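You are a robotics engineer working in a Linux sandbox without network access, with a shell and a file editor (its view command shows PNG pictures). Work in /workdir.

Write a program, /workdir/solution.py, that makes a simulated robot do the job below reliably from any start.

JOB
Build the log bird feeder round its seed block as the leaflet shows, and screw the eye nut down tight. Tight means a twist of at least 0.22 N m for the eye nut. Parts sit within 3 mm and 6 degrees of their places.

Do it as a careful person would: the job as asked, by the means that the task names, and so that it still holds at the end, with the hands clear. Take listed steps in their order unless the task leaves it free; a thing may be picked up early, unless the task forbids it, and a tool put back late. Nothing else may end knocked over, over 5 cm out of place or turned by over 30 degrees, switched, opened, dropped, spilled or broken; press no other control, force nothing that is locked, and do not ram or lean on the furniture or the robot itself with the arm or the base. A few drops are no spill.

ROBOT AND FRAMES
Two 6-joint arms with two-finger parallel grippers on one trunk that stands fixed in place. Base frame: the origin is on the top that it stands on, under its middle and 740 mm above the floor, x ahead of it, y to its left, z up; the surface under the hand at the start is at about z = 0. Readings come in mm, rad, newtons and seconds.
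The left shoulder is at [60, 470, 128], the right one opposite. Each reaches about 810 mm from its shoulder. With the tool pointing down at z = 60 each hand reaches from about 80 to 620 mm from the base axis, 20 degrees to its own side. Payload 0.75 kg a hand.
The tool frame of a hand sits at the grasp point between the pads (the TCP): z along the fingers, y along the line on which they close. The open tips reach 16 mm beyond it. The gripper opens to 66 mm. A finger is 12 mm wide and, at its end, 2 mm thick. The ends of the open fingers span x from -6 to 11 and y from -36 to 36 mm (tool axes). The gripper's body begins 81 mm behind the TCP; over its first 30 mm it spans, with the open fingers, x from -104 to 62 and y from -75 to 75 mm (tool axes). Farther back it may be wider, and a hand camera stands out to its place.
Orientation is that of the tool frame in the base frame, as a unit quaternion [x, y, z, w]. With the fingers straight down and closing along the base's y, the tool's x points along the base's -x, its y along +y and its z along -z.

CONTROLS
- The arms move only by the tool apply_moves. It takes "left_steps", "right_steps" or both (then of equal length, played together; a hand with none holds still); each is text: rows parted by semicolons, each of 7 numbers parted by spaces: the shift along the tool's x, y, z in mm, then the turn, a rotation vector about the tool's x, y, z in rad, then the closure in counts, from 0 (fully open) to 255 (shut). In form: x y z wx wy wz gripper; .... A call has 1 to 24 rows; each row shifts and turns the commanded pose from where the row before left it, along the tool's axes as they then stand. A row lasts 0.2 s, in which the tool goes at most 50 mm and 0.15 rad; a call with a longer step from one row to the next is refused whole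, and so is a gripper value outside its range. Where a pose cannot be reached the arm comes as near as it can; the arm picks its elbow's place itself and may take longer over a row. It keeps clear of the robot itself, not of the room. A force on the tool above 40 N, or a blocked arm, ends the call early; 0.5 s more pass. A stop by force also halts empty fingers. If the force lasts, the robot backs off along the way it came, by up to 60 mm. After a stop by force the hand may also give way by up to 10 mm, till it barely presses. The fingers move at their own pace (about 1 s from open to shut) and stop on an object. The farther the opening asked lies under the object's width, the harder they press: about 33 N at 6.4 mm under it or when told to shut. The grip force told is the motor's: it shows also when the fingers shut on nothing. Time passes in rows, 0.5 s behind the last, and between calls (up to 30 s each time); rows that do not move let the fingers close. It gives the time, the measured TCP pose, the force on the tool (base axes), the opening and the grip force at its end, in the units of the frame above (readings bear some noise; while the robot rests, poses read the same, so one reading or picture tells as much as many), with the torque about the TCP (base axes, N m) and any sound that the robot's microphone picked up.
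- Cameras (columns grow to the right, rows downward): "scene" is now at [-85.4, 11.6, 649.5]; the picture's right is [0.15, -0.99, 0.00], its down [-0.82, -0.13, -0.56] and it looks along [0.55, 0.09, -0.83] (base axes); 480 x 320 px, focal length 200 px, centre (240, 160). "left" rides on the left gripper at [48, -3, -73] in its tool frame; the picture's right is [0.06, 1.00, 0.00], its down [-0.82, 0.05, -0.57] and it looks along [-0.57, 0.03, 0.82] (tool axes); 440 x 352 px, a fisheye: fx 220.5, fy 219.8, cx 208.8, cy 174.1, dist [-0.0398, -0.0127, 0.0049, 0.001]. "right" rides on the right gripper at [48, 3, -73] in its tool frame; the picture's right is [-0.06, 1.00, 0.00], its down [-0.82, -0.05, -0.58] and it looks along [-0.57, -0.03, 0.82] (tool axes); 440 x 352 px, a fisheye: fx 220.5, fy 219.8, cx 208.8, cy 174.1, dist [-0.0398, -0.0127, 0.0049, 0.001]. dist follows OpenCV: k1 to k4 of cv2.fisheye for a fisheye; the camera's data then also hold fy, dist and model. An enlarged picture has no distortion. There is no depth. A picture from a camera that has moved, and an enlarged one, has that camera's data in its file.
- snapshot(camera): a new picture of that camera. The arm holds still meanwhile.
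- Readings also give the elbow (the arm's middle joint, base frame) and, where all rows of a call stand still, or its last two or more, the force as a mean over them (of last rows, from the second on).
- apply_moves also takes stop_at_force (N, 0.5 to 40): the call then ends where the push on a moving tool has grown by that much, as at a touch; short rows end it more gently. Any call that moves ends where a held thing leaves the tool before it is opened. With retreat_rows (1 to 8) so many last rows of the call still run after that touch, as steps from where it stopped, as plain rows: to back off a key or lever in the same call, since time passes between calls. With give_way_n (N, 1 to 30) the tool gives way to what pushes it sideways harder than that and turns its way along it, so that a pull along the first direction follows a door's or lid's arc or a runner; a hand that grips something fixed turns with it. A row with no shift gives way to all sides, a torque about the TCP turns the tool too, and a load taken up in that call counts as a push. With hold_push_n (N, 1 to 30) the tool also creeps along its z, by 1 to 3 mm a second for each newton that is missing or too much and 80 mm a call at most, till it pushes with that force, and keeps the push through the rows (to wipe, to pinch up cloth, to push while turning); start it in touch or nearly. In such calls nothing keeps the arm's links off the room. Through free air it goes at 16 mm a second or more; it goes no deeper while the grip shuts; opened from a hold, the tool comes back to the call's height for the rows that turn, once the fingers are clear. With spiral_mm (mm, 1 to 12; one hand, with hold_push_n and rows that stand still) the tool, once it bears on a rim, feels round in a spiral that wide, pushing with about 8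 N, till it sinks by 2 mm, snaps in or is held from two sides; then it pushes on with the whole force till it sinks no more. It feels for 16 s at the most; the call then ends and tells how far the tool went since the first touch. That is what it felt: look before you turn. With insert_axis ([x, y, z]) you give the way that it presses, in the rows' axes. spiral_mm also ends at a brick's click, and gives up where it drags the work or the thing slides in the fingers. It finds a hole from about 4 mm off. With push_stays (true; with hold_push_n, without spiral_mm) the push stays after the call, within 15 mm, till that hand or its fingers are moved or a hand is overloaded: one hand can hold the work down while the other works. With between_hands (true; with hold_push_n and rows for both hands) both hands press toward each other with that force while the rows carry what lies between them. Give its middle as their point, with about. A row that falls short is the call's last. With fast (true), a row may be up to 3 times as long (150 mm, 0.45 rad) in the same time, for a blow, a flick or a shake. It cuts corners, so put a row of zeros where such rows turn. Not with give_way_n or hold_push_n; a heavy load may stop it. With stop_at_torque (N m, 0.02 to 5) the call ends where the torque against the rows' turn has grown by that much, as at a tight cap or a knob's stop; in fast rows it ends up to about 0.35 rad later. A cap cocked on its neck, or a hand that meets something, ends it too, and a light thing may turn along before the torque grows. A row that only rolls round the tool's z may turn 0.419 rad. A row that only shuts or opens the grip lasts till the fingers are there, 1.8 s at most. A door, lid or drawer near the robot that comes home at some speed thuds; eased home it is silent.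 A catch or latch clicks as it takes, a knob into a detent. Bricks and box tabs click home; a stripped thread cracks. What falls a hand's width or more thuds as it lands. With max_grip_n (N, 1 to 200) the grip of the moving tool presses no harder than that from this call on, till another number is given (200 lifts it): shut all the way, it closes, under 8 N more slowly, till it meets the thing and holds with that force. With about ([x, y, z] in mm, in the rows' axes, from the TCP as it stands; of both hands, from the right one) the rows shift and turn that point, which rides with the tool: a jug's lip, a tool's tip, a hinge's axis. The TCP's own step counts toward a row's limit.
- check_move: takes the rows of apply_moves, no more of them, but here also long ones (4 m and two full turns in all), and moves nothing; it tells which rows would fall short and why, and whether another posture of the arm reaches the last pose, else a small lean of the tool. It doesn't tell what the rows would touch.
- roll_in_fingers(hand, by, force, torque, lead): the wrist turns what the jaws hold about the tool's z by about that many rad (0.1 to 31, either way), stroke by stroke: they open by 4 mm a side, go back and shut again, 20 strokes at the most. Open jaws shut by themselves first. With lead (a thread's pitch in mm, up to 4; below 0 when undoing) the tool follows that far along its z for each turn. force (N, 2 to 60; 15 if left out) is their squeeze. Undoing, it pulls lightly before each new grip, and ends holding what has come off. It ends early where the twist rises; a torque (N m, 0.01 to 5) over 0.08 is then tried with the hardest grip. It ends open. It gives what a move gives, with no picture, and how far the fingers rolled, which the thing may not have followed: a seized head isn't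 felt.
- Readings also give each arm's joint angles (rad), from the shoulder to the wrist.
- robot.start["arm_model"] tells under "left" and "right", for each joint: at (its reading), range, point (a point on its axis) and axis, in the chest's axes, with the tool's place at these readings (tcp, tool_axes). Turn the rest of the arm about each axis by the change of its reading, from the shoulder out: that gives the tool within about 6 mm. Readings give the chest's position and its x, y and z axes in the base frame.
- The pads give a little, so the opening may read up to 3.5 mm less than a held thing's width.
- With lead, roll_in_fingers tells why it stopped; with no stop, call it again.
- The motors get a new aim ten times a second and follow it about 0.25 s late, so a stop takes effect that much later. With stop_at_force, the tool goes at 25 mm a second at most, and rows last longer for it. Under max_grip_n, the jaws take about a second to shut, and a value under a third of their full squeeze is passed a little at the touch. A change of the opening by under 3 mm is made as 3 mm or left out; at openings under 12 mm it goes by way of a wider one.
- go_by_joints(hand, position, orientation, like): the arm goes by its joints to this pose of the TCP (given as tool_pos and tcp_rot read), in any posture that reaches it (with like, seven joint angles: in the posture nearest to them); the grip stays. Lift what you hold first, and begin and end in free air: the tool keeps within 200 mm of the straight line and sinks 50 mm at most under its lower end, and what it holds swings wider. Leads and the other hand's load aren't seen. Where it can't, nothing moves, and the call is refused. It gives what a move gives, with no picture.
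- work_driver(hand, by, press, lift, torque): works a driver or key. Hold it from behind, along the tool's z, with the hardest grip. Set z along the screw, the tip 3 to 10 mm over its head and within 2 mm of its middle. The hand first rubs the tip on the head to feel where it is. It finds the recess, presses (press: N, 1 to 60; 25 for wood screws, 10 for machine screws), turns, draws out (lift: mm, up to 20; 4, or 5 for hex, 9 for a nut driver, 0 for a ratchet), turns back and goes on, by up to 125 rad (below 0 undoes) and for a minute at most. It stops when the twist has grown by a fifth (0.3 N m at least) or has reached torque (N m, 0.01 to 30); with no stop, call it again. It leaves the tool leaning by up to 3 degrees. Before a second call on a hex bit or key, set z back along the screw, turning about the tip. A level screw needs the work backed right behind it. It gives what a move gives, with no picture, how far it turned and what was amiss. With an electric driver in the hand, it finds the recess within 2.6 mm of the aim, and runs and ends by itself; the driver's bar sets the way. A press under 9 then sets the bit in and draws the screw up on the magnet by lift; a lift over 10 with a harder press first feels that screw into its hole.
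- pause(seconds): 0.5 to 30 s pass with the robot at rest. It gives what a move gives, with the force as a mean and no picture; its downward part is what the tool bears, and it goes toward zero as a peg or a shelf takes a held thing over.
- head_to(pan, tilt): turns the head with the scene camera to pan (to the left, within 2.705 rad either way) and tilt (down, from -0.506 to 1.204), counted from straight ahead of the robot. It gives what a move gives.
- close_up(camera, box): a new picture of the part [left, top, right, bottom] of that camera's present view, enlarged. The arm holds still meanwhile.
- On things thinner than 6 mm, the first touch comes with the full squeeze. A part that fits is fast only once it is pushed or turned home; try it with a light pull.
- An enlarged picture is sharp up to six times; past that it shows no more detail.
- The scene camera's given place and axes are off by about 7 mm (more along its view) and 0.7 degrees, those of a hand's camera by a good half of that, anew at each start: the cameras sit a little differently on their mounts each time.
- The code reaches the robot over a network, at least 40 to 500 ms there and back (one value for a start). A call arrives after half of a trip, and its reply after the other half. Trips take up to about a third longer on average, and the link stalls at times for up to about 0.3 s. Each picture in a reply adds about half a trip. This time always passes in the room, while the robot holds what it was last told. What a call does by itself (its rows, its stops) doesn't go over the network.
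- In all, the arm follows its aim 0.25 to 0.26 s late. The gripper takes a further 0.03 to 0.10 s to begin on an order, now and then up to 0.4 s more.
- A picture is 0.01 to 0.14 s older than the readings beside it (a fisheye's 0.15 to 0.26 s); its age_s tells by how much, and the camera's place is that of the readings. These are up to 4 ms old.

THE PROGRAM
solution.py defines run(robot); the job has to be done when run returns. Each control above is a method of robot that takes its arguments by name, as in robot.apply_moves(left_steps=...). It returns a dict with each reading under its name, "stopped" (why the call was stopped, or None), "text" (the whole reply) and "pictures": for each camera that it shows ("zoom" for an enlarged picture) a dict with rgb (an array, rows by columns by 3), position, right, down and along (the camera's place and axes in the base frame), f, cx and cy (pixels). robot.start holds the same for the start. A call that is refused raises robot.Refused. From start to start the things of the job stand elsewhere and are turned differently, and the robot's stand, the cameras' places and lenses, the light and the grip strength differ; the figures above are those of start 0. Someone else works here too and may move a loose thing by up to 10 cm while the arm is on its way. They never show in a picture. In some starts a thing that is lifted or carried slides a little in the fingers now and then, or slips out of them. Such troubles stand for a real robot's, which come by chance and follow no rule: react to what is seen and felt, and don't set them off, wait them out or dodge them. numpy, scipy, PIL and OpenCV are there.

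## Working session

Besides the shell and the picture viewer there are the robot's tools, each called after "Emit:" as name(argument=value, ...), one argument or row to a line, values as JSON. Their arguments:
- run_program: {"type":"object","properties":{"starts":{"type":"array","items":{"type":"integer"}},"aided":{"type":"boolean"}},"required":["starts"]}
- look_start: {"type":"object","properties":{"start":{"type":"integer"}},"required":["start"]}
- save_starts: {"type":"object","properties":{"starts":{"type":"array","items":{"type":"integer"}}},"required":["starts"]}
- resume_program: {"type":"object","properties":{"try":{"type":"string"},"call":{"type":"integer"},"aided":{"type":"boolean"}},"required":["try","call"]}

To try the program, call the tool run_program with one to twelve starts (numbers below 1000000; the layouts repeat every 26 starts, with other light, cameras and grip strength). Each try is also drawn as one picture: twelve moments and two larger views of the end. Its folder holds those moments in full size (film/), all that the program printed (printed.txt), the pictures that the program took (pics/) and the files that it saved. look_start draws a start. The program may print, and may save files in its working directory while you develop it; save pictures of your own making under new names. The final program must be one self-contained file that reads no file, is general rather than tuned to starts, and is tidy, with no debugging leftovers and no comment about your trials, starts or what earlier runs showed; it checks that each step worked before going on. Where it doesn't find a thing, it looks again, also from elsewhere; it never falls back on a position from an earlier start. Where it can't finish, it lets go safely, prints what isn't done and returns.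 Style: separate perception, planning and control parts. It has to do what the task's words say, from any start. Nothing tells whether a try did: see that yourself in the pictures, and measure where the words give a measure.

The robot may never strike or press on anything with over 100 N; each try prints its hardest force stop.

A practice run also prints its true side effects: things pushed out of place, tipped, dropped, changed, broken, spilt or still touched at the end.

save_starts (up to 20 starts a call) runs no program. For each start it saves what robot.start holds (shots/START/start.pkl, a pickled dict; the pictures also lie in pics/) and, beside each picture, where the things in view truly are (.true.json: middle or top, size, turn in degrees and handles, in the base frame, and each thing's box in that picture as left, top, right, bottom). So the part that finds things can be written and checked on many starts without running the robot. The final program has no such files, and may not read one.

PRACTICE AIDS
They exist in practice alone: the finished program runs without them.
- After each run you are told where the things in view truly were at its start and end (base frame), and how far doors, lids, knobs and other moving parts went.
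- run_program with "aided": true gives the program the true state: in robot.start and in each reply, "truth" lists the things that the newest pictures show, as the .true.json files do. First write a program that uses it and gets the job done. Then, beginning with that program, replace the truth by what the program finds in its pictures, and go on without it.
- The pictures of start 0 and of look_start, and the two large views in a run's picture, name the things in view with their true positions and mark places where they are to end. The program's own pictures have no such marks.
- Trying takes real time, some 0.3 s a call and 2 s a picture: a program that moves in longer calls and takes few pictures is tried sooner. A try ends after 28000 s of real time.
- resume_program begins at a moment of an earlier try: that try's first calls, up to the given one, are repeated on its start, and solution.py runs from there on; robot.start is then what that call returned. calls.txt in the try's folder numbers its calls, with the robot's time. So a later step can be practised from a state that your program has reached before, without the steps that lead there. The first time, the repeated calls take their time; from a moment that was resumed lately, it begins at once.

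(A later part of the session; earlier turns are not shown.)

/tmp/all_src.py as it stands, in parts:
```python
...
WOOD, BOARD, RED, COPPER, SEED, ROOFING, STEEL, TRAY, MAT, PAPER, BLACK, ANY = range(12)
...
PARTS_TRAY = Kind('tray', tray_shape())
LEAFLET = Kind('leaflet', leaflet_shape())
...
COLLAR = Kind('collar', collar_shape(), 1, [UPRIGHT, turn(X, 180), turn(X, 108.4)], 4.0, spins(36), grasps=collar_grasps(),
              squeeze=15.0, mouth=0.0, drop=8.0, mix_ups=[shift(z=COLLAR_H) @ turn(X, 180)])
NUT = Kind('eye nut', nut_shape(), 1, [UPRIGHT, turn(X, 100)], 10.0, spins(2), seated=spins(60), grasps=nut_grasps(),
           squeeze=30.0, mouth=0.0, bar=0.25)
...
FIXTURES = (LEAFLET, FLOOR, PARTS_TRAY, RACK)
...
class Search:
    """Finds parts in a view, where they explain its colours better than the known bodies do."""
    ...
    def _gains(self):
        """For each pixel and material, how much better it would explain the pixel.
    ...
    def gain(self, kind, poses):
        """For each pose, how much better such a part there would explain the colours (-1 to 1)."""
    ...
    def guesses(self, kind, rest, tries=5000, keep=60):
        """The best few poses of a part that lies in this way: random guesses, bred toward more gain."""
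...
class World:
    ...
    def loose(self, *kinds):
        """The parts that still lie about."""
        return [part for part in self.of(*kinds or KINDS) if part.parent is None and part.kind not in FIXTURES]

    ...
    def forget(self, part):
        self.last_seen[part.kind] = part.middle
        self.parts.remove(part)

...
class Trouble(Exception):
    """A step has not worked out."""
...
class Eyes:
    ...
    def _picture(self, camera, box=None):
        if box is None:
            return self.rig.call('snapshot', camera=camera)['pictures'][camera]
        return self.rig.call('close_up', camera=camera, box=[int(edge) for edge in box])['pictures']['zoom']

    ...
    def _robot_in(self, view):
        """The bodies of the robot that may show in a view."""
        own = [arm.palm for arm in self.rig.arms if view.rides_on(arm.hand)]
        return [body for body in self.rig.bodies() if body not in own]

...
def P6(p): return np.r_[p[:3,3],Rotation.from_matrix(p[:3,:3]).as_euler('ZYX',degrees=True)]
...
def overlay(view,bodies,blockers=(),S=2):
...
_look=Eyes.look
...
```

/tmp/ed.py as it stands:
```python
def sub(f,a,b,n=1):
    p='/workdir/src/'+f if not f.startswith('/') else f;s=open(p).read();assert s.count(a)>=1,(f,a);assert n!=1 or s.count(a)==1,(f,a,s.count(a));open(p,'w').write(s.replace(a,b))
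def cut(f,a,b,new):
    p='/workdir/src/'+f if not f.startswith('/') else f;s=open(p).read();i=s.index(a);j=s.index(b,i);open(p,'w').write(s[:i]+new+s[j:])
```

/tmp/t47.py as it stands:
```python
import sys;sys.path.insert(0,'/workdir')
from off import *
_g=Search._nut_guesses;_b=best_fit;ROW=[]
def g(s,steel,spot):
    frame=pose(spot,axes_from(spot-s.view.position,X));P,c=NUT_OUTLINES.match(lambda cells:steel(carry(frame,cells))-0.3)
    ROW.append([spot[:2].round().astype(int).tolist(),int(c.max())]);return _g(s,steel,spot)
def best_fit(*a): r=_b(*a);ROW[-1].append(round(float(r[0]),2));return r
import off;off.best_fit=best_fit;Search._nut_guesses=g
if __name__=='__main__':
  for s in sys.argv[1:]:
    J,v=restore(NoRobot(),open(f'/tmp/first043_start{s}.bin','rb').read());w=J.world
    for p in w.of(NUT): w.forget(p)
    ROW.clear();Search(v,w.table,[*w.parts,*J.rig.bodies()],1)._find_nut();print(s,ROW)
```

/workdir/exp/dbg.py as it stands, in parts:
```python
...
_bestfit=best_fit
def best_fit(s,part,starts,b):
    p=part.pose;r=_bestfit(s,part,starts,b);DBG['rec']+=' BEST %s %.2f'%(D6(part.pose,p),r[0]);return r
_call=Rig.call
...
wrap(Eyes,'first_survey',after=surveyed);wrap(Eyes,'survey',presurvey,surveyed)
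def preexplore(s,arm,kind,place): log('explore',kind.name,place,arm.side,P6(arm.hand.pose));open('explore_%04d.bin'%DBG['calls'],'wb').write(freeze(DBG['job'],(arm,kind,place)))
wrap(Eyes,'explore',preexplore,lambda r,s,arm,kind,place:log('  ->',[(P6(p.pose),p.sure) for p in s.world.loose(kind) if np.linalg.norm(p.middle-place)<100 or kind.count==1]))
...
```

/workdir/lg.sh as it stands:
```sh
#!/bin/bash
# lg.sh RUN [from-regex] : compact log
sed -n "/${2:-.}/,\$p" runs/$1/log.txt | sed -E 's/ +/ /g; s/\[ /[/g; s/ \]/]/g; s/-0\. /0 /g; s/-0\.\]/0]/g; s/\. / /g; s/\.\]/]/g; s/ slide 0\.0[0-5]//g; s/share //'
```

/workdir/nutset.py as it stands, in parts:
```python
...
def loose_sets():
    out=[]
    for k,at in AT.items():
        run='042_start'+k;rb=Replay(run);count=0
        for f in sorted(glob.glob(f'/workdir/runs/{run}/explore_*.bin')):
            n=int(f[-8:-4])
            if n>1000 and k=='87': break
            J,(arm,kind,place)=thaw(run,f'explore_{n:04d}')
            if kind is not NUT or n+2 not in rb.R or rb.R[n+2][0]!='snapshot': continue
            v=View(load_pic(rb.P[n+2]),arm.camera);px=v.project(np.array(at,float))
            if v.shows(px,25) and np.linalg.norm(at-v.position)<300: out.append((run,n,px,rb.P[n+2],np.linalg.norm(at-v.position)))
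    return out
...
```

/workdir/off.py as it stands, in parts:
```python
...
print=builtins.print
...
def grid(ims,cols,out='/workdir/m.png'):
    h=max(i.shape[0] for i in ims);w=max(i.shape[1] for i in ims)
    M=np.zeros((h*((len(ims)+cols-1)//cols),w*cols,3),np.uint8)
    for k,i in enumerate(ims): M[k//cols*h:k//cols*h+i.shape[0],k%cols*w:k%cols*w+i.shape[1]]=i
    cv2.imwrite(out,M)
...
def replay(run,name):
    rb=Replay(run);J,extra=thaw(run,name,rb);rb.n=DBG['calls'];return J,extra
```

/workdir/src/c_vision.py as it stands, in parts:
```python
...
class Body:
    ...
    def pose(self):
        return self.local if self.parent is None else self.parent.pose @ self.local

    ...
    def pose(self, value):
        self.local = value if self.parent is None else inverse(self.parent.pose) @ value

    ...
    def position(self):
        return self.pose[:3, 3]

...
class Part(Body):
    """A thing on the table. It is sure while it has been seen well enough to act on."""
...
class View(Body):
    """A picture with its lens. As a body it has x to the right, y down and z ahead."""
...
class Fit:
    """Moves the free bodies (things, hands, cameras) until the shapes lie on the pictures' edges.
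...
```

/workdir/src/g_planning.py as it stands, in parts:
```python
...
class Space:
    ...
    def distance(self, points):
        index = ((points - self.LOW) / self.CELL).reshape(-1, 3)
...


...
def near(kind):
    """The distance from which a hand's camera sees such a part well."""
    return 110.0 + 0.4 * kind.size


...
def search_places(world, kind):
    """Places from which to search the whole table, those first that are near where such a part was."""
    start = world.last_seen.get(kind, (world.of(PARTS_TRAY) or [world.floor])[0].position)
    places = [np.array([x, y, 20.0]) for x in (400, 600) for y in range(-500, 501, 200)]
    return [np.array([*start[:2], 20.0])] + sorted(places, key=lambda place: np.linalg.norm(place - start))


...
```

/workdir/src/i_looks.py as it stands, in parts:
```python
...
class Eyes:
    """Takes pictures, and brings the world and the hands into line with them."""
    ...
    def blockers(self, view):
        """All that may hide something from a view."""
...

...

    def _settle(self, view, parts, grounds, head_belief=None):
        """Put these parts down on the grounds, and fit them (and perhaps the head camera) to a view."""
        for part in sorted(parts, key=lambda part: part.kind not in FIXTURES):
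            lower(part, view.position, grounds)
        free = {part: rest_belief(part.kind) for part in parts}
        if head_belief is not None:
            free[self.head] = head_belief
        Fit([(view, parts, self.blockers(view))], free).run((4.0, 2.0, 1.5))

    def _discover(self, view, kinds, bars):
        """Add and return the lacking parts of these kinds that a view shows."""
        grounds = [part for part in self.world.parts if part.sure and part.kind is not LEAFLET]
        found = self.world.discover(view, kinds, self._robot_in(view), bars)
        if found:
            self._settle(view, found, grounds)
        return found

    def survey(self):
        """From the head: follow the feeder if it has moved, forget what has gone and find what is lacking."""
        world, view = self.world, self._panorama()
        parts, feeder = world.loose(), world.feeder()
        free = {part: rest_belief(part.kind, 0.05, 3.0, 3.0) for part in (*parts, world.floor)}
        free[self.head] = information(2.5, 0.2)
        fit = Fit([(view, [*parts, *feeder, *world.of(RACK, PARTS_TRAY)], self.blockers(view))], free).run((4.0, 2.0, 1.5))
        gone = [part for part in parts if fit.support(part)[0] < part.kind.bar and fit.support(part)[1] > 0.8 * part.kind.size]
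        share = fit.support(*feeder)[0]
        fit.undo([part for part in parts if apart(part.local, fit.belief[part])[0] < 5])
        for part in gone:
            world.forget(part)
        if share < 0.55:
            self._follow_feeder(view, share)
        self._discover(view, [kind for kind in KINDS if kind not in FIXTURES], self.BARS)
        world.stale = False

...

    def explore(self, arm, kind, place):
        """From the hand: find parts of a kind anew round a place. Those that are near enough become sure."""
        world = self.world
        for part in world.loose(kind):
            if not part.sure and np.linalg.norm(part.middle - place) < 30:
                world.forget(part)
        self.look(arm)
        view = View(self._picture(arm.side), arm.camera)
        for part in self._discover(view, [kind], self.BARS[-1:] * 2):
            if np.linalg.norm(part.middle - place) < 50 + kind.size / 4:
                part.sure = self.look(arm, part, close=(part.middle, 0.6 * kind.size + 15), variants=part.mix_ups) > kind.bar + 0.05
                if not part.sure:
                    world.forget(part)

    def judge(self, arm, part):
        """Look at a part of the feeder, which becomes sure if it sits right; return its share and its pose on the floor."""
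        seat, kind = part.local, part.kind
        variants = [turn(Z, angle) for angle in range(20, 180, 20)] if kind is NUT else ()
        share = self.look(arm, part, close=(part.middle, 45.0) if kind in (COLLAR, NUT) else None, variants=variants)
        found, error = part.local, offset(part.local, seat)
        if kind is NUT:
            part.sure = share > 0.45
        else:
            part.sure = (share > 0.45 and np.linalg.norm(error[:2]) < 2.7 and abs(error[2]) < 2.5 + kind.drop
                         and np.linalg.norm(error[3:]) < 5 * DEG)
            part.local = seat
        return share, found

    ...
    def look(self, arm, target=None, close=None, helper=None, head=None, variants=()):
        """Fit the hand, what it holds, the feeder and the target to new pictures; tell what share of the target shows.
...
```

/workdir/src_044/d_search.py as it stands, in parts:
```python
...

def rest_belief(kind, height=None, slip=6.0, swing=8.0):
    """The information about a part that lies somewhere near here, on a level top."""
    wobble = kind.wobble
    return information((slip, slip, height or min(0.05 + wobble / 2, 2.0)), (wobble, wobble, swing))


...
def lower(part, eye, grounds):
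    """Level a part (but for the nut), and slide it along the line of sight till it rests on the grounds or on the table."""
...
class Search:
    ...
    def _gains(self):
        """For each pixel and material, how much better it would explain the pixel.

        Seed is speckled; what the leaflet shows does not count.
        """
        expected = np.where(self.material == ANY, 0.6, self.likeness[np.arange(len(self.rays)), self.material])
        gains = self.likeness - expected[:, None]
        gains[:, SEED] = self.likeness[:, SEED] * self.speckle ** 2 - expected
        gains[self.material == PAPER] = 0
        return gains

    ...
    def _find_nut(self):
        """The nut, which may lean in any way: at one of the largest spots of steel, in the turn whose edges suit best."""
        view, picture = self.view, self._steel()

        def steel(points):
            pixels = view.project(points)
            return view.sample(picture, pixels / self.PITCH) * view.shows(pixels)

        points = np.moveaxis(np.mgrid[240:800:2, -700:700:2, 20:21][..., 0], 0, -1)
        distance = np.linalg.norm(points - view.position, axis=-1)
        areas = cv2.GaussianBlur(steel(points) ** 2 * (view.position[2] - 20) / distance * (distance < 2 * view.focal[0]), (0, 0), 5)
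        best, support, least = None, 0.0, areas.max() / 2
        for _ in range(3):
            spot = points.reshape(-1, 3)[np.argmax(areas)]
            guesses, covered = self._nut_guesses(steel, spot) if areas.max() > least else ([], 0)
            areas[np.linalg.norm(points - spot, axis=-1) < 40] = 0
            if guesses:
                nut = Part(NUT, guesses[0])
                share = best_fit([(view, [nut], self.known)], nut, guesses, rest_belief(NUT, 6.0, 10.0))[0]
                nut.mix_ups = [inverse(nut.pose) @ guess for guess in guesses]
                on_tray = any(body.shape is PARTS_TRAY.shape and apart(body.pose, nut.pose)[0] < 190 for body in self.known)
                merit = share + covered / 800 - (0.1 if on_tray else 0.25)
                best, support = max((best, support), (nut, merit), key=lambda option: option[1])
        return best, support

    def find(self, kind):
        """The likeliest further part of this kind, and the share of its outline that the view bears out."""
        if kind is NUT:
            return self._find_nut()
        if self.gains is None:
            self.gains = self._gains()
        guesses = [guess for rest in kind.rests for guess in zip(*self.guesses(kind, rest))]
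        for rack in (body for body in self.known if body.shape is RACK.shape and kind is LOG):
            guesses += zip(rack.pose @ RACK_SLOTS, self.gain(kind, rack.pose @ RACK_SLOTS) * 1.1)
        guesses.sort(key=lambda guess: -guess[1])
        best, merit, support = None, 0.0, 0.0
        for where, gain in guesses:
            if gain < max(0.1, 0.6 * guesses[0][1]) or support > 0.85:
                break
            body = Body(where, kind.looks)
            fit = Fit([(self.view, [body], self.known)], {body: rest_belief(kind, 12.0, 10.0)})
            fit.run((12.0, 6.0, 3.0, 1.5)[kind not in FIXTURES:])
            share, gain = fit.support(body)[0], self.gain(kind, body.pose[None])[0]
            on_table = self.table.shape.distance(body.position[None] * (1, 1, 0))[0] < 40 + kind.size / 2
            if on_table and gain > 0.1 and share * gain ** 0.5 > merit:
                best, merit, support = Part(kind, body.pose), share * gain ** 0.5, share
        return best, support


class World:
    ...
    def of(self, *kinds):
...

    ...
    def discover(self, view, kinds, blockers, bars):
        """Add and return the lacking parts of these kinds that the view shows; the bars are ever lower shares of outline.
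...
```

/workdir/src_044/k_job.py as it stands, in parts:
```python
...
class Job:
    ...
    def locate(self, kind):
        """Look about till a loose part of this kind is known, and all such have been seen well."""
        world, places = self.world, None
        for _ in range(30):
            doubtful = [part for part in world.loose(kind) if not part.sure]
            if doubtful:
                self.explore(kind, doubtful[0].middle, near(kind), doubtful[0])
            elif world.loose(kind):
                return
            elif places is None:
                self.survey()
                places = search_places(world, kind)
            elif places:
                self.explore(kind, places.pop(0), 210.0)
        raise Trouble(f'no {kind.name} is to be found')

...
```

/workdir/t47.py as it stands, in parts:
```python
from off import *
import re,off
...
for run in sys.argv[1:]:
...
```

```bash
cd /workdir && ./lg.sh 044_start87 'perch' | cut -c1-200 | sed -E 's/hand \[[^]]*\]//' | head -22; echo; ./lg.sh 044_start91 'perch' | cut -c1-200 | sed -E 's/hand \[[^]]*\]//'| head -18; echo;  ./lg.sh 044_start104 | grep -B7 -A6 'PRINT c\(218\|600\)' | cut -c1-200 | sed -E 's/hand \[[^]]*\]//'
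```

```text
perch [578.8 351.2 11 138.6 -0.2 -0.2]
 L87 c443 l 0.70/1479 0.38/344  tgt [-0.4 -0.2 0.2 0.4 2.7 0] fl [0 0 0] Terr [-2 2.2 0.8] yaw 20 tilt 3/0
PRINT c443 Trouble: the collar is not where it was
CP 443 stage 2 try 2 t 765 real 1065
survey c 444
rack[469,-309,0,0,0,0] | loor[430,-52,0,90,0,0] | flet[291,-5,0,4,0,0] | tray[459,247,0,-2,0,0] | nut?[573,305,22,38,23,109] | llar?[578,351,11,139,-3,1]
explore collar [578.6 351 15.6] left [547 402.9 62.4 -59 -44.6 178.6]
 L88 c453 l 0.61/651  fl [0 0 0] 
 L89 c456 l 0.74/1346 0.84/430  tgt [-0.4 0.5 0.8 0.5 0.4 -0.1] fl [0 0 0] Terr [-10.4 5.6 1.4] yaw -0 tilt 0/0 BEST [0 0 0 0 0 0] 0.84
 -> [(array([578.7, 351.2, 11.6, -62.4, 0 , 0]), np.True_)]
perch [578.7 351.2 11.6 -62.4 0 0]
 L90 c460 l 0.74/1723 0.73/347  tgt [0.3 -0.4 -1.2 -0.1 0.2 0.1] fl [0 0 0] Terr [-10.1 5.2 0.2] yaw -0 tilt 0/0
 grip left 26.1 4.0
 L91 c468 l 0.77/1241 0.76/821 0.48/159  held [0.6 0.2 0.7 0.1 -0.3 0.1] tgt [1 -0.3 0 0 0 -0.2] fl [-0.8 0.1 0.9]
take collar cost 3.2 left [458.8 157.8 18.2 0 0 0] [455.2 167.4 28 -70 -40 180] w 27.0
 L92 c476 l 0.79/1742 0.77/415  tgt [-0.4 -0.7 0.5 -0.4 -0.1 -0.2] fl [0.3 -0.3 0.2] Terr [0.4 2.2 0.9] yaw -75 tilt 0/0
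 grip left 26.9 15.4
 L93 c486 l 0.66/4822 0.75/190  held [0.5 1 0.2 0.4 0.6 0.4] fl [0.3 -0.3 -1.3] Terr [-0.6 -0.6 2.6] yaw -73 tilt 1/0 slide 0.08[0.3 -0.2 -4 5.8 10.5 -0.1] BEST [0 -0.1 -
 L94 c489 l 0.71/2744 0.89/157 0.59/343  held [-0.2 0.2 -0.1 -0.5 -0.8 -0.4] tgt [-0.4 -1 0 0 0 -0.1] fl [-0.4 -1 -0.1] Terr [0 0 -0.1] yaw 0 tilt 0/0 slide 0.14[-0.1 0 -8.2 
 L95 c491 l 0.71/2753 0.88/158 0.60/344  held [0 0 0 0 0 0] tgt [0.4 -0.4 0 0 0 0] fl [0.4 -0.4 0] Terr [0 0 -0.1] yaw 0 tilt 0/0 slide 0.15[-0.5 0.1 -12.4 6.2 10.3 -0.1] BEST [
 sighted [('roof', array([0.9, -0.2, 188.8, 89.9, -0.2, 0.3]))]
 L96 c495 l 0.73/4303 0.73/415  held [0 0 0 0 0.1 0] fl [-0.4 0.9 -0.1] Terr [-0.1 0.5 1.1] yaw -73 tilt 1/0 slide 0.12[0.6 -0.3 0.3 6.2 10.3 -0.1] BEST [0 0 0 0 0 0] 0.7

perch [580.5 303.3 11.6 -98.3 0.1 0]
 L105 c586 l 0.83/1201 0.75/381  tgt [0.2 0.6 0 -0.2 -0.2 0] fl [0 0 0] Terr [0.2 0.5 -1.7] yaw -6 tilt 0/0
 grip left 26.9 3.7
 L106 c593 l 0.83/1200 0.82/1026 0.86/143  held [0.2 -1.2 1 -1.1 0.2 -0.2] tgt [0 0.4 0 0 0 0] fl [0 0.6 -0.1]
take collar cost 2.6 left [492.9 235.2 18.2 0 0 0] [491.5 243.4 29.4 -80 -30 180] w 27.0
 L107 c602 l 0.74/1832 0.67/385  tgt [-0.3 0.6 0.6 0.1 -0.1 0] fl [0.8 0.3 -0.3] Terr [-1.9 0.7 -1.4] yaw -53 tilt 0/0
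 grip left 26.3 12.7
 L108 c614 l 0.71/4862 0.90/165  held [1 -0.2 0.4 0 0.3 0] fl [-0.4 -0.7 0.3] Terr [-1 1.7 0.7] yaw -54 tilt 1/1
 L109 c617 l 0.72/2552 0.82/121 0.76/311  held [0.1 0.1 -0.3 0 0.1 0] tgt [-1 1.4 0 0 0 0] fl [-1 1.4 0] Terr [0 0 -0.1] yaw 0 tilt 0/0 slide 0.06[-0.1 0 4.7 -1.5 -11
 L110 c619 l 0.71/2534 0.78/114 0.78/311  held [0 0 0 -0.1 0 0] tgt [0 -0.8 0 0 0 -0.1] fl [0 -0.8 -0.1] Terr [0 0 -0.1] yaw 0 tilt 0/0
 sighted [('roof', array([-1.6, -1 , 190 , 90 , -0.4, 0.7]))]
 L111 c623 l 0.68/4494 0.81/387  held [0 0 -0.1 -0.1 0.2 -0.1] fl [-0.7 0.6 0] Terr [0 -0.4 2.6] yaw -54 tilt 0/1
 misfit align [[0.3, 0.2, 18.1]]
 L112 c635 l 0.69/4622 0.81/391  held [0 0 0 0 0 0] fl [-0.4 0.2 0] Terr [0.9 -0.1 2.2] yaw -54 tilt 1/1 slide 0.07[-0.1 0 4.7 -1.5 -11.9 -0.1] BEST [0 0 0 0 0 0] 0.81
 misfit align [[0.2, 0.5, 20.7]]
 L113 c640 l 0.70/4586 0.82/391  held [0 0 0 0.1 0 0] fl [0.4 0.5 0] Terr [0.5 -0.5 2.5] yaw -54 tilt 0/1
 misfit align [[-0.2, 0.1, 21.0]]
 misfit entries [[-0.5, 0.4, 21.0]]

 L41 c209 r 0.74/2298 0.85/441  tgt [0 2.2 -0.3 0.3 0.4 0] fl [0.4 1.4 -0.1] Terr [-0.3 -0.4 -0.3] yaw 0 tilt 0/0
 judged log True 0.85 [-0.8 -0.4 -0.3 -0.3 0.3 0.1] SEAT Terr [0.1 -1.1 0] yaw -0 tilt 0/0
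CP 209 stage 11 try 1 t 366 real 536
take log cost 7.5 right [507.9 -346.5 26.3 -90.5 -0.2 1.4] [507.7 -343.2 34.3 -90.5 -0.2 -178.6] w 22.0
 L42 c213 r 0.79/3351 0.96/493  tgt [-0.3 0.2 -0.5 0 -0.1 0.2] fl [0.6 -0.2 0] Terr [0.5 -0.7 -0.7] yaw 0 tilt 2/0
 grip right 20.8 16.5
 !! 218 apply_moves stopped in row 6 (right hand): the held thing left the tool; the commanded pose is now the measured one | 
PRINT c218 Trouble: a part has slipped from the right hand
CP 218 stage 11 try 2 t 388 real 557
survey c 221
rack[508,-270,0,180,0,0] | loor[448,23,0,-87,0,0] | flet[283,-34,0,5,0,0] | able[453,152,26,2,0,0] | able[451,197,26,2,0,0] | roof[393,353,82,115,0,-3] | tray[492,284,0,2,0,0] | log[421,-194,26,-91,0,
explore log [507.8 -346.7 26.2] right [503.4 -369.9 96.9 -100.1 14.4 178.9]
 L43 c230 r 0.75/3291  fl [-0.3 -0.4 -0.1] 
 L44 c233 r 0.77/7753 0.94/916  tgt [0 0 -0.1 0 -0.8 0.1] fl [-0.1 -0.4 -0.1] Terr [2.8 -0.1 -0.4] yaw 1 tilt 2/0 BEST [0 0 0 0 -0.4 0] 0.94
--
 L114 c592 l 0.57/1990  fl [-0.2 -0.9 -0.1] 
 -> []
explore collar [400 -300 20] right [361.7 -268.9 129.6 140.3 14.6 -179.3]
 L115 c597 r 0.64/1026  fl [0 0 0] 
 -> [(array([215.9, -629.3, -0.1, 60.9, 0 , 0.1]), False)]
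 !! 599 apply_moves None | 
 !! 600 apply_moves None | 
PRINT c600 Trouble: the right arm has fallen short
CP 600 stage 2 try 2 t 1191 real 1624
survey c 602
rack[508,-270,0,180,0,0] | loor[449,23,0,-87,0,0] | flet[283,-34,0,5,0,0] | tray[492,284,0,2,0,0] | nut?[588,346,22,-105,-14,-105] | llar?[216,-629,0,61,0,0]
explore collar [215.9 -629.3 4.4] right [204.8 -554.1 102.8 -81.2 -44.1 -178.4]
 L116 c611 r 0.00/0  fl [0 0 0] 
 -> []
```

```bash
cd /workdir && sed -i 's/^def best_fit(s,part,starts,b):/def best_fit(s,part,starts,*b):/; s/r=_bestfit(s,part,starts,b)/r=_bestfit(s,part,starts,*b)/' exp/dbg.py && (QUIET=1 python3 t47.py 044_start{91,86,104,107,108,110,87} 042_start{80,89,95,85} 2>&1 | grep -E 'BEST|TROU|Err'); ./lg.sh 044_start104 'stage 2 try 1' | cut -c1-200 | sed -E 's/hand \[[^]]*\]//' | head -75 | grep -v '^ L.*fl \[[^]]*\] $'; head -3 runs/044_start104/log.txt | cut -c1-900
```

```text
t91 119 0.62/219  BEST [ 3.5  0.6 -2.9  0.4 -1.5  0.1] 0.78 4s
t91 120 0.39/681  BEST [ 4.4  0.8 -4.5  1.1 -7.5  1.5] 0.67 6s
t91 121 0.41/703  BEST [  5.2   1.3  -4.6   1.5 -10.3  -1. ] 0.62 6s
t91 122 0.40/976  BEST [ 5.4  0.9 -4.8  1.9 -9.3 -0. ] 0.78 6s
t91 123 0.41/812  BEST [ 5.7  0.7 -2.7  1.2 -8.   1.4] 0.80 7s
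t91 124 0.45/857  BEST [ 5.3  0.7 -2.7  1.3 -7.6  1. ] 0.82 7s
t91 125 0.46/883  BEST [ 5.1  0.6 -2.5  0.9 -6.3  1.1] 0.81 7s
t91 126 0.67/885  BEST [ 3.6  0.5  0.2  1.1 -7.9 -0.1] 0.81 7s
t86 113 0.65/528  BEST [-0.   0.1 -0.1 -1.8 -0.4 -0.2] 0.67 5s
104 140 0.62/1651  BEST [ 0.   0.  -0.   0.1 -0.   0. ] 0.58 8s
104 141 0.60/1647  BEST [-0.  0. -0. -0.  0.  0.] 0.59 9s
104 142 0.63/1651  BEST [ 0.  0. -0.  0. -0. -0.] 0.60 7s
104 143 0.62/1641  BEST [ 0.  0. -0.  0. -0.  0.] 0.60 7s
104 144 0.62/1660  BEST [ 0.   0.  -0.   0.1 -0.  -0. ] 0.60 7s
108 118 0.67/1423  BEST [ 0.   0.   0.   0.  -0.   0.4] 0.66 7s
108 119 0.68/1438  BEST [ 0.   0.   0.   0.1 -0.   0.1] 0.67 7s
108 121 0.68/2355  BEST [-0.  0.  0. -0.  0. -0.] 0.66 8s
110 124 0.60/244  BEST [-0.3  0.3  0.2 -1.7  0.2 -0.4] 0.64 4s
t87 103 0.63/171  BEST [-0.1 -0.3  0.1 -0.5  0.3 -0.1] 0.65 2s
t89 144 0.58/479  BEST [ 0.1 -0.4  0.   0.1  0.2 -1. ] 0.59 2s
t89 148 0.63/445  BEST [-0.7  0.1 -0.2  1.4  1.1 -1.6] 0.76 4s
CP 507 stage 2 try 1 t 924 real 1322
explore collar [574.6 240.5 15.1] left [573.7 262 86.9 99.9 14.6 179.2]
 -> [(array([464.9, -264 , 19.7, 104.7, 0 , 180]), False)]
explore collar [464.9 -264 15.2] right [472 -284.4 80.4 -80.1 15 179.4]
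 -> [(array([395.2, 185.2, 9 , -136.2, 0 , -180]), False)]
explore collar [395.2 185.2 4.5] left [388.2 204.3 70.8 100.4 14.5 -179.1]
 -> [(array([468 , -73.6, 10.7, 22.2, 0 , 0]), False)]
explore collar [468 -73.6 15.2] right [458.3 -124.8 59 79.7 -44.4 -179.4]
 -> []
survey c 529
rack[508,-270,0,180,0,0] | loor[448,23,1,-87,0,0] | flet[283,-34,0,5,0,0] | tray[492,284,0,2,0,0] | nut?[588,346,22,-105,-14,-105] | llar?[574,240,11,97,0,1]
explore collar [574.5 240.1 15.2] left [569.3 258.9 77.3 100.3 14.6 -179.6]
 -> []
explore collar [468 -73.6 20] right [454 -148.6 114 79.7 -44.4 -179.5]
 -> []
explore collar [400 -100 20] right [391.9 -147.8 138.5 -99.9 15.1 -179.8]
 -> [(array([455.5, 31.6, 18.2, 126.5, 0 , 0]), False)]
explore collar [455.5 31.6 22.7] left [433.3 145.1 60.6 101.6 59.2 -178.5]
 -> [(array([463.9, -75.6, 0 , 28.9, 0 , 0]), False)]
explore collar [463.9 -75.6 4.5] right [502.9 -141.2 92.8 119.7 -45 -179.6]
 -> [(array([396.2, -15.5, 27.5, 115 , 0 , 108.4]), False)]
explore collar [400.1 -13.7 26.1] right [415.7 -111 98.8 100.1 -59.9 179.6]
 -> [(array([482.3, -9.9, 10.7, -165.5, 0 , 0]), False)]
explore collar [482.3 -9.9 15.2] right [498.9 -106.9 88.7 -80.5 44.9 179.3]
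 -> [(array([1904.9, -7135.3, 9 , 91.9, 0 , -180]), False)]
explore collar [600 -100 20] right [588 -176.4 122.7 80.4 -45 179.3]
 -> [(array([384.6, -11.1, 18.2, -146.9, 0 , 0]), False)]
explore collar [384.6 -11.1 22.7] right [368.5 -105.8 96.6 -100.3 45 179.7]
 -> [(array([958.2, 887.2, 9 , -143.4, 0 , -180]), False)]
explore collar [400 100 20] left [389.3 174.8 112 -79.8 -44.4 179.1]
 -> [(array([454.2, 41.8, 31.4, -159.3, 0 , 108.4]), False)]
explore collar [452.7 45.8 30] left [467.4 155.4 73 80.8 59.5 -179.2]
 -> [(array([832.7, 1422.3, 9 , 36.3, 0 , 180]), False)]
explore collar [600 100 20] left [585.2 203.6 171.8 -79.2 -44.9 178.8]
 -> []
explore collar [400 -300 20] right [361.7 -268.9 129.6 140.3 14.6 -179.3]
 -> [(array([215.9, -629.3, -0.1, 60.9, 0 , 0.1]), False)]
 !! 599 apply_moves None | 
 !! 600 apply_moves None | 
PRINT c600 Trouble: the right arm has fallen short
CP 600 stage 2 try 2 t 1191 real 1624
survey c 602
rack[508,-270,0,180,0,0] | loor[449,23,0,-87,0,0] | flet[283,-34,0,5,0,0] | tray[492,284,0,2,0,0] | nut?[588,346,22,-105,-14,-105] | llar?[216,-629,0,61,0,0]
explore collar [215.9 -629.3 4.4] right [204.8 -554.1 102.8 -81.2 -44.1 -178.4]
 -> []
survey c 613
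rack[508,-270,0,180,0,0] | loor[449,23,0,-87,0,0] | flet[283,-34,0,5,0,0] | tray[492,284,0,2,0,0] | nut?[588,346,22,-105,-14,-105] | llar?[575,240,11,97,0,1]
explore collar [574.6 240.1 15.2] left [553.6 245.3 78.6 159.9 14 180]
 L118 c625 l 0.78/1587 0.83/443  tgt [-0.7 0.6 1.5 0.2 0.5 -1.2] fl [0 0.1 0] Terr [-1.7 0.9 -0.1] yaw -9 tilt 0/0 BEST [0 0 0 0 0 -0.6] 0.83
 -> [(array([573.9, 240.8, 11.5, 171.9, 0.2, 0.1]), np.True_)]
perch [573.9 240.8 11.5 171.9 0.2 0.1]
 L119 c630 l 0.74/1553 0.74/408  tgt [0.1 0.4 0 -0.6 -0.4 0] fl [-0.2 0.2 -0.1] Terr [-1.6 1.4 0] yaw -9 tilt 1/0
 grip left 26.2 4.8
 L120 c637 l 0.67/1423 0.71/743 0.44/158  held [0.8 0.6 -0.1 0.3 0.6 0.3] tgt [0.2 0.2 0 0 0 0.1] fl [0.3 0.2 -0.1] slide 0.06[0 0.4 3.9 -30 -1.4 0] BEST [-0.1 0 0.1 -0.2 -0.1 
take collar cost 2.4 left [496.6 195.8 18.2 0 0 0] [495.1 204.1 29.4 -80 -30 180] w 27.0
 L121 c645 l 0.67/1879 0.50/394  tgt [-0.1 0 0.5 -0.7 0.1 0] fl [0.3 -0.1 0.1] Terr [-1.1 1.1 0] yaw 40 tilt 1/0
CP 0 stage 16 try 1 t 0 real 0
rack[508,-270,0,180,0,0] | loor[445,21,0,-86,0,0] | flet[283,-34,0,5,0,0] | able[453,152,26,2,0,0] | able[451,197,26,2,0,0] | roof[393,353,82,115,0,-3] | tray[492,284,0,2,0,0] | lock?[585,178,48,-180,0,0] | log[421,-194,26,-91,0,2] | log[464,-346,26,90,0,-2] | log[508,-347,26,-91,0,1] | log[420,-346,26,-90,0,2] | log[509,-194,26,89,1,-1] | log[553,-194,26,-90,0,-1] | log[593,-346,29,90,-1,-2] | log[552,-347,26,89,0,-1] | log[465,-194,26,-91,0,1] | log[597,-195,26,90,0,-1] | llar?[575,240,11,-161,-1,0] |  nut?[588,346,22,-105,-14,-105]
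  L1 c28 l share 0.82/1703 hand [-0.7 -9.3  2.1 -2.   2.2  3.9] fl [ 0.5 -0.3  0.1]  
```

```bash
cd /workdir && ls runs/044_start104/explore_05[0-3]* | tr '\n' ' '; cat > t48.py <<'E'
from off import *
import off
ims=[]
for run,n in [a.split(':') for a in sys.argv[1:]]:
    J,(arm,kind,place)=replay(run,'explore_%04d'%int(n));w=J.world
    old=[p for p in w.loose(kind) if not p.sure and np.linalg.norm(p.middle-place)<30]
    for p in old: w.forget(p)
    off._look(J.eyes,arm)
    view=View(J.eyes._picture(arm.side),arm.camera)
    S=Search(view,w.table,[*w.parts,*J.eyes._robot_in(view)],1);S.gains=S._gains()
    print(run,n,[ (P6(p.pose),S.gain(kind,p.pose[None])) for p in old])
    for rest in kind.rests:
        g=S.guesses(kind,rest);print('  ',[(p[:3,3].round().tolist(),round(float(x),2)) for p,x in zip(*g)][:3])
    ims.append(overlay(view,old or w.parts,[],1))
    G=S.gains[:,COPPER].reshape(S.size[::-1]);ims.append(cv2.resize(cv2.applyColorMap(((G+1)*127).astype(np.uint8),cv2.COLORMAP_JET),tuple(view.size)))
grid(ims,4 if len(ims)>4 else 2)
E
QUIET=1 python3 t48.py 044_start104:$(ls runs/044_start104/explore_05* | head -1 | sed -E 's/.*_0*([0-9]+).bin/\1/') 044_start104:$(ls runs/044_start104/explore_053* | head -1 | sed -E 's/.*_0*([0-9]+).bin/\1/') 044_start101:745 044_start101:774; sed -n 1,75p src/c_vision.py
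```

```text
runs/044_start104/explore_0511.bin runs/044_start104/explore_0516.bin runs/044_start104/explore_0521.bin runs/044_start104/explore_0526.bin runs/044_start104/explore_0537.bin 044_start104 511 [(array([ 574.6,  240.4,   10.6, -160.5,   -0.6,    0.1]), array([0.3]))]
   [([511.0, 90.0, 92.0], 0.68), ([506.0, 71.0, 84.0], 0.67), ([517.0, 119.0, 96.0], 0.67)]
   [([505.0, 72.0, 95.0], 0.71), ([505.0, 67.0, 95.0], 0.7)]
   [([500.0, 73.0, 95.0], 0.8), ([501.0, 78.0, 95.0], 0.78)]
044_start104 537 [(array([574.5, 240.1,  10.7,  96.6,   0.1,   0.6]), array([0.3]))]
   [([504.0, 69.0, 91.0], 0.75)]
   [([504.0, 76.0, 99.0], 0.74), ([508.0, 81.0, 106.0], 0.73), ([507.0, 86.0, 97.0], 0.72)]
   [([510.0, 79.0, 97.0], 0.76), ([508.0, 77.0, 97.0], 0.75)]
044_start101 745 [(array([549.3, 130.2,   9. , 108.4,  -0. , 180. ]), array([0.4]))]
   [([519.0, 108.0, 75.0], 0.66), ([522.0, 100.0, 71.0], 0.65), ([521.0, 112.0, 80.0], 0.64)]
   [([523.0, 117.0, 88.0], 0.66), ([521.0, 106.0, 80.0], 0.65), ([519.0, 114.0, 87.0], 0.64)]
   [([523.0, 108.0, 84.0], 0.68), ([520.0, 103.0, 84.0], 0.67), ([523.0, 115.0, 91.0], 0.67)]
044_start101 774 [(array([548.7, 130.6,  10.8, -35.7,  -0. ,  -0.1]), array([0.6]))]
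   [([496.0, 89.0, 61.0], 0.81), ([503.0, 98.0, 68.0], 0.8)]
   [([496.0, 90.0, 72.0], 0.81), ([501.0, 92.0, 72.0], 0.78)]
   [([502.0, 105.0, 88.0], 0.84), ([505.0, 102.0, 86.0], 0.8), ([497.0, 107.0, 88.0], 0.78)]
# ======================================================================================
# Perception: pictures, and fitting shapes to them
# ======================================================================================

# Each material's colour as log(red / green), log(blue / green), log(green): mean and spread.
COLOURS = {
    WOOD: ((0.26, -0.42, 5.10), (0.10, 0.13, 0.35)), BOARD: ((0.30, -0.32, 4.75), (0.08, 0.08, 0.35)),
    RED: ((0.75, -0.17, 4.20), (0.16, 0.09, 0.50)), COPPER: ((0.54, -0.40, 4.35), (0.12, 0.12, 0.45)),
    SEED: ((0.17, -0.45, 4.85), (0.08, 0.16, 0.45)), ROOFING: ((-0.32, -0.25, 4.70), (0.07, 0.06, 0.45)),
    STEEL: ((0.00, -0.03, 4.85), (0.08, 0.08, 0.50)), TRAY: ((-0.10, 0.04, 4.95), (0.06, 0.06, 0.50)),
    MAT: ((-0.19, -0.14, 4.85), (0.05, 0.05, 0.40)), PAPER: ((0.02, -0.03, 5.30), (0.06, 0.06, 0.25)),
    BLACK: ((0.05, -0.06, 3.80), (0.08, 0.08, 0.45))}
LOOK_ALIKES = {(WOOD, BOARD): 0.6, (WOOD, SEED): 0.7, (BOARD, COPPER): 0.3, (RED, COPPER): 0.3, (ROOFING, MAT): 0.3,
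               (STEEL, PAPER): 0.8, (STEEL, TRAY): 0.3, (STEEL, BLACK): 0.5, (BOARD, SEED): 0.3}


def colour_tables():
    """For each of 64 ** 3 colours: the chance of each material, and how well each would explain it.

    The last colour stands for glare, which any light material may show.
    """
    red, green, blue = np.log(np.mgrid[:64, :64, :64].reshape(3, -1) * 4 + 8.0).astype(np.float32)
    feature = np.column_stack([red - green, blue - green, green])
    chance = np.full((len(feature), ANY + 1), 0.3, np.float32)
    for material, (mean, spread) in COLOURS.items():
        chance[:, material] = (1 + np.sum(((feature - mean) / spread) ** 2, axis=1) / 6) ** -4.5 / np.prod(spread)
    chance /= chance.sum(axis=1, keepdims=True)
    alike = np.eye(ANY + 1, dtype=np.float32)
    for (a, b), value in LOOK_ALIKES.items():
        alike[a, b] = alike[b, a] = value
    alike[MAT, ROOFING] = 0.85
    alike[[STEEL, BLACK, WOOD], COPPER] = 0.3, 0.3, 0.5
    alike[ANY], alike[:, ANY] = 0.3, 0.7
    alike[[TRAY, MAT, BLACK, BOARD, WOOD, ANY], STEEL] = 0.6, 0.4, 0.7, 0.4, 0.3, 0.5
    likeness = chance @ alike
    likeness[-1, [WOOD, SEED, TRAY]] = 0.7, 0.5, 0.3
    return chance, likeness


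CHANCE, LIKENESS = colour_tables()


def information(shift_sigma, turn_sigma, frame=np.eye(4)):
    """The weight of a belief about a pose that is good to so many mm and degrees along a frame's axes."""
    sigma = np.concatenate([np.broadcast_to(shift_sigma, 3), np.broadcast_to(turn_sigma, 3) * DEG])
    axes = np.kron(np.eye(2), frame[:3, :3])
    return axes / sigma ** 2 @ axes.T


class Body:
    """A rigid thing whose pose is kept relative to a parent body, or to the robot's base."""

    def __init__(self, local, shape=None, parent=None):
        self.local, self.shape, self.parent = local, shape, parent
        self.stamp = None

    @property
    def pose(self):
        return self.local if self.parent is None else self.parent.pose @ self.local

    @pose.setter
    def pose(self, value):
        self.local = value if self.parent is None else inverse(self.parent.pose) @ value

    @property
    def position(self):
        return self.pose[:3, 3]

    def attach(self, parent):
        where = self.pose
        self.parent = parent
        self.pose = where

    def rides_on(self, other):
        return self is other or (self.parent is not None and self.parent.rides_on(other))
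```

View /workdir/m.png

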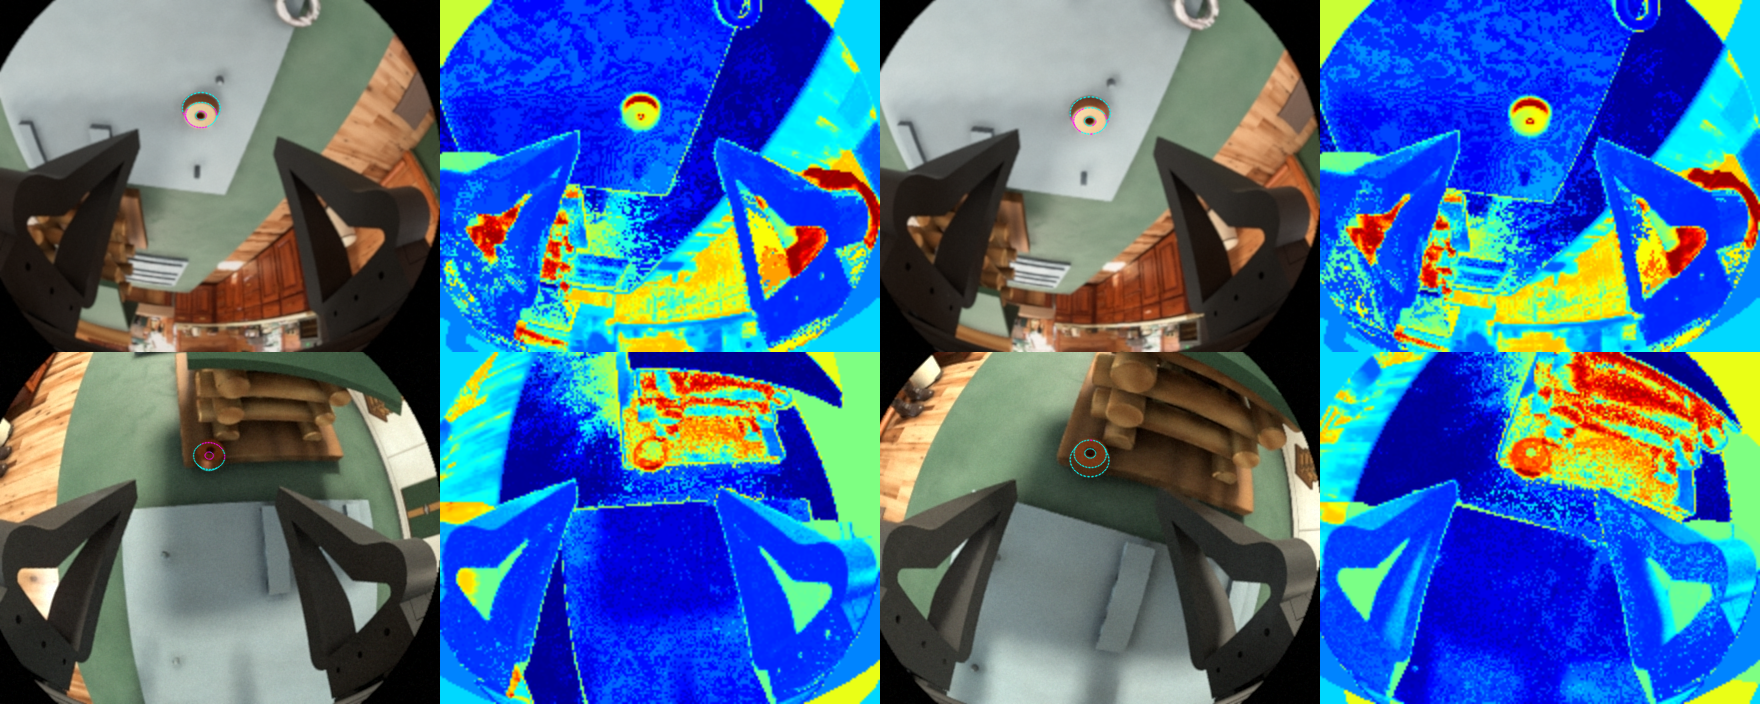

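```bash
cd /workdir && python3 - <<'E'
import sys;sys.path.insert(0,'/tmp')
from ed import *
cut('i_looks.py','''    def _settle(self, view, parts''','''    def survey(self):''','''    def _settle(self, view, parts, grounds, head_belief=None):
        """Put these parts down on the grounds, and fit them (and perhaps the head camera) to a view."""
        for part in sorted(parts, key=lambda part: part.kind not in FIXTURES):
            lower(part, view.position, grounds)
        free = {part: rest_belief(part.kind) for part in parts}
        if head_belief is not None:
            free[self.head] = head_belief
        return Fit([(view, parts, self.blockers(view))], free).run((4.0, 2.0, 1.5))

    def _discover(self, view, kinds, bars):
        """Add and return the lacking parts of these kinds that a view shows, and still shows once they are put down."""
        world = self.world
        grounds = [part for part in world.parts if part.sure and part.kind is not LEAFLET]
        found = world.discover(view, kinds, self._robot_in(view), bars)
        fit = found and self._settle(view, found, grounds)
        false = [part for part in found if fit.support(part)[0] < part.kind.bar - 0.1 or not on_table(world.table, part)]
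        world.parts = [part for part in world.parts if part not in false]
        return [part for part in found if part not in false]

''')
cut('i_looks.py','''    def explore(self, arm, kind, place):''','''    def judge(''','''    def explore(self, arm, kind, place):
        """From the hand: find parts of a kind round a place, anew unless one is clearly as it was thought to be."""
        for part in self.world.loose(kind):
            if not part.sure and np.linalg.norm(part.middle - place) < 30:
                if kind is NUT:
                    self.world.forget(part)
                elif self._confirm(arm, part, 0.68):
                    return
        self.look(arm)
        for part in self._discover(View(self._picture(arm.side), arm.camera), [kind], self.BARS[-1:] * 2):
            if np.linalg.norm(part.middle - place) < 50 + kind.size / 4:
                self._confirm(arm, part, kind.bar + 0.05)

    def _confirm(self, arm, part, bar):
        """Look closely at a part. It becomes sure if such a share of its outline shows, and is forgotten if not."""
        part.sure = self.look(arm, part, close=(part.middle, 0.6 * part.kind.size + 15), variants=part.mix_ups) > bar
        if not part.sure:
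            self.world.forget(part)
        return part.sure

''')
sub('d_search.py','''def rest_belief(''','''def on_table(table, part):
    return table.shape.distance(part.position[None] * (1, 1, 0))[0] < 40 + part.kind.size / 2


def rest_belief(''')
cut('d_search.py','''            on_table = self.table''','''        return best, support


class World''','''            part = Part(kind, body.pose)
            if on_table(self.table, part) and gain > 0.1 and share * gain ** 0.5 > merit:
                best, merit, support = part, share * gain ** 0.5, share
''')
sub('d_search.py','''        Seed is speckled; what the leaflet shows does not count.''','''        Seed is speckled; wood in the shade looks much like copper; what the leaflet shows does not count.''')
sub('d_search.py','''        gains[self.material == PAPER] = 0
''','''        gains[np.isin(self.material, (WOOD, BOARD, RED, SEED)), COPPER] *= 0.45
        gains[self.material == PAPER] = 0
''')
cut('k_job.py','''        world, places = self.world, None''','''        raise Trouble(f'no {kind.name} is to be found')''','''        world, places, surveyed = self.world, search_places(self.world, kind), False
        for _ in range(30):
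            doubtful = [part for part in world.loose(kind) if not part.sure]
            if doubtful:
                self.explore(kind, doubtful[0].middle, near(kind), doubtful[0])
            elif world.loose(kind):
                return
            elif not surveyed:
                self.survey()
                surveyed = True
            elif places:
                self.explore(kind, places.pop(0), 210.0)
''')
sub('g_planning.py','''    start = world.last_seen.get(kind, (world.of(PARTS_TRAY) or [world.floor])[0].position)
''','''    start = world.last_seen.get(kind, (world.loose(kind) or world.of(PARTS_TRAY) or [world.floor])[0].position)
''')
E
grep -n "^class Part" -A22 src/c_vision.py | head -40
cat > t49.py <<'E'
from off import *
import off
# re-run explores on the recorded first two pictures only (look + snapshot); report what is discovered
for run in sys.argv[1:]:
    for f in sorted(glob.glob(f'/workdir/runs/{run}/explore_*.bin'))[:int(os.environ.get('N',14))]:
        J,(arm,kind,place)=replay(run,os.path.basename(f)[:-4]);w=J.world
        if kind is not COLLAR: continue
        old=[p for p in w.loose(kind) if not p.sure and np.linalg.norm(p.middle-place)<30]
        rb=J.rig.robot;n=rb.n;txt=''
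        for p in old:
            pose0=p.pose
            try: txt='confirm %.2f'%off._look(J.eyes,arm,p,variants=p.mix_ups)
            except Trouble as e: txt=str(e)
            w.forget(p);rb.n=n
        off._look(J.eyes,arm)
        found=J.eyes._discover(View(J.eyes._picture(arm.side),arm.camera),[kind],Eyes.BARS[-1:]*2)
        print(run[-3:],f[-8:-4],place,txt,[P6(p.pose) for p in found])
E
QUIET=1 N=16 python3 t49.py 044_start104 044_start101
```

```text
78:class Part(Body):
79-    """A thing on the table. It is sure while it has been seen well enough to act on."""
80-
81-    def __init__(self, kind, where):
82-        super().__init__(where, kind.shape)
83-        self.kind, self.sure, self.mix_ups = kind, kind in FIXTURES, kind.mix_ups
84-
85-    @property
86-    def middle(self):
87-        return carry(self.pose, self.kind.centre)
88-
89-
90-def given_pose(picture):
91-    axes = axes_from(picture['along'], picture['right'])
92-    return pose(picture['position'], axes)
93-
94-
95-class Camera(Body):
96-    """A camera, with the gains that take out its colour cast."""
97-
98-    def __init__(self, local, parent=None):
99-        super().__init__(local, parent=parent)
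100-        self.gains = np.ones(3)
104 0511 [574.6 240.5  15.1] confirm 0.57 []
104 0516 [ 464.9 -264.    15.2] confirm 0.05 []
104 0521 [395.2 185.2   4.5] confirm 0.00 [array([577. , 240.9,  10.5, 168.5,  -0.5,  -0.5])]
104 0526 [468.  -73.6  15.2] confirm 0.25 []
104 0537 [574.5 240.1  15.2] confirm 0.61 []
104 0542 [468.  -73.6  20. ]  []
104 0547 [ 400. -100.   20.]  []
104 0552 [455.5  31.6  22.7] confirm 0.00 []
104 0557 [463.9 -75.6   4.5] confirm 0.73 []
104 0561 [400.1 -13.7  26.1] confirm 0.00 [array([476.7, -14.7,  23.9,  19.2,   0. , 108.4])]
104 0566 [482.3  -9.9  15.2] confirm 0.00 []
104 0571 [ 600. -100.   20.]  []
104 0576 [384.6 -11.1  22.7] confirm 0.00 []
104 0581 [400. 100.  20.]  []
101 0690 [620.8 325.9  15.1] confirm 0.95 [array([ 621.5,  323. ,   19.7,  -81.2,    2.6, -177.6])]
101 0725 [449.7  63.8  11.8] confirm 0.00 [array([584.2, 114.7,   0.1, -76.5,  -0.3,  -0. ])]
101 0736 [455.2  71.8  11.8] confirm 0.00 [array([589.9, 109.1,  -0. , 117.4,   0.6,   0.2])]
101 0741 [449.7  63.8  20. ]  [array([552.1, 129.2,   0. ,  41.3,   0.5,  -0.2])]
101 0745 [549.3 130.2   4.5] confirm 0.95 [array([550.6, 135. ,  19.7,  28.7,   1. , 179.1])]
101 0750 [400. 100.  20.]  []
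101 0755 [459.2  56.    4.5] confirm 0.00 [array([582.2, 118.1,   0.7, 160.4,   0.3,   0.3])]
101 0760 [438.8 -13.2  11.8] confirm 0.22 [array([710.5, 154. ,   0.1,  43.8,   0.2,  -0.1])]
101 0766 [775.1 125.9   4.5] confirm 0.25 []
101 0770 [600. 100.  20.]  [array([548.7, 130.6,  10.8, -31.8,  -0.1,  -0.1])]
101 0774 [548.7 130.7  15.3] confirm 0.70 [array([548.9, 131.1,  12.4, -39.9,  -0.4,   0.3])]
101 0779 [482.4  21.6  15.2] confirm 0.38 [array([303. , 602.6,  13.3,  97.6,   0. , 108.4])]
101 0784 [ 400. -100.   20.]  []
101 0789 [559.7 107.7  22.7] confirm 0.47 [array([549.2, 134.5,  19.6,  -3.8,   0.4, 179.4])]
```

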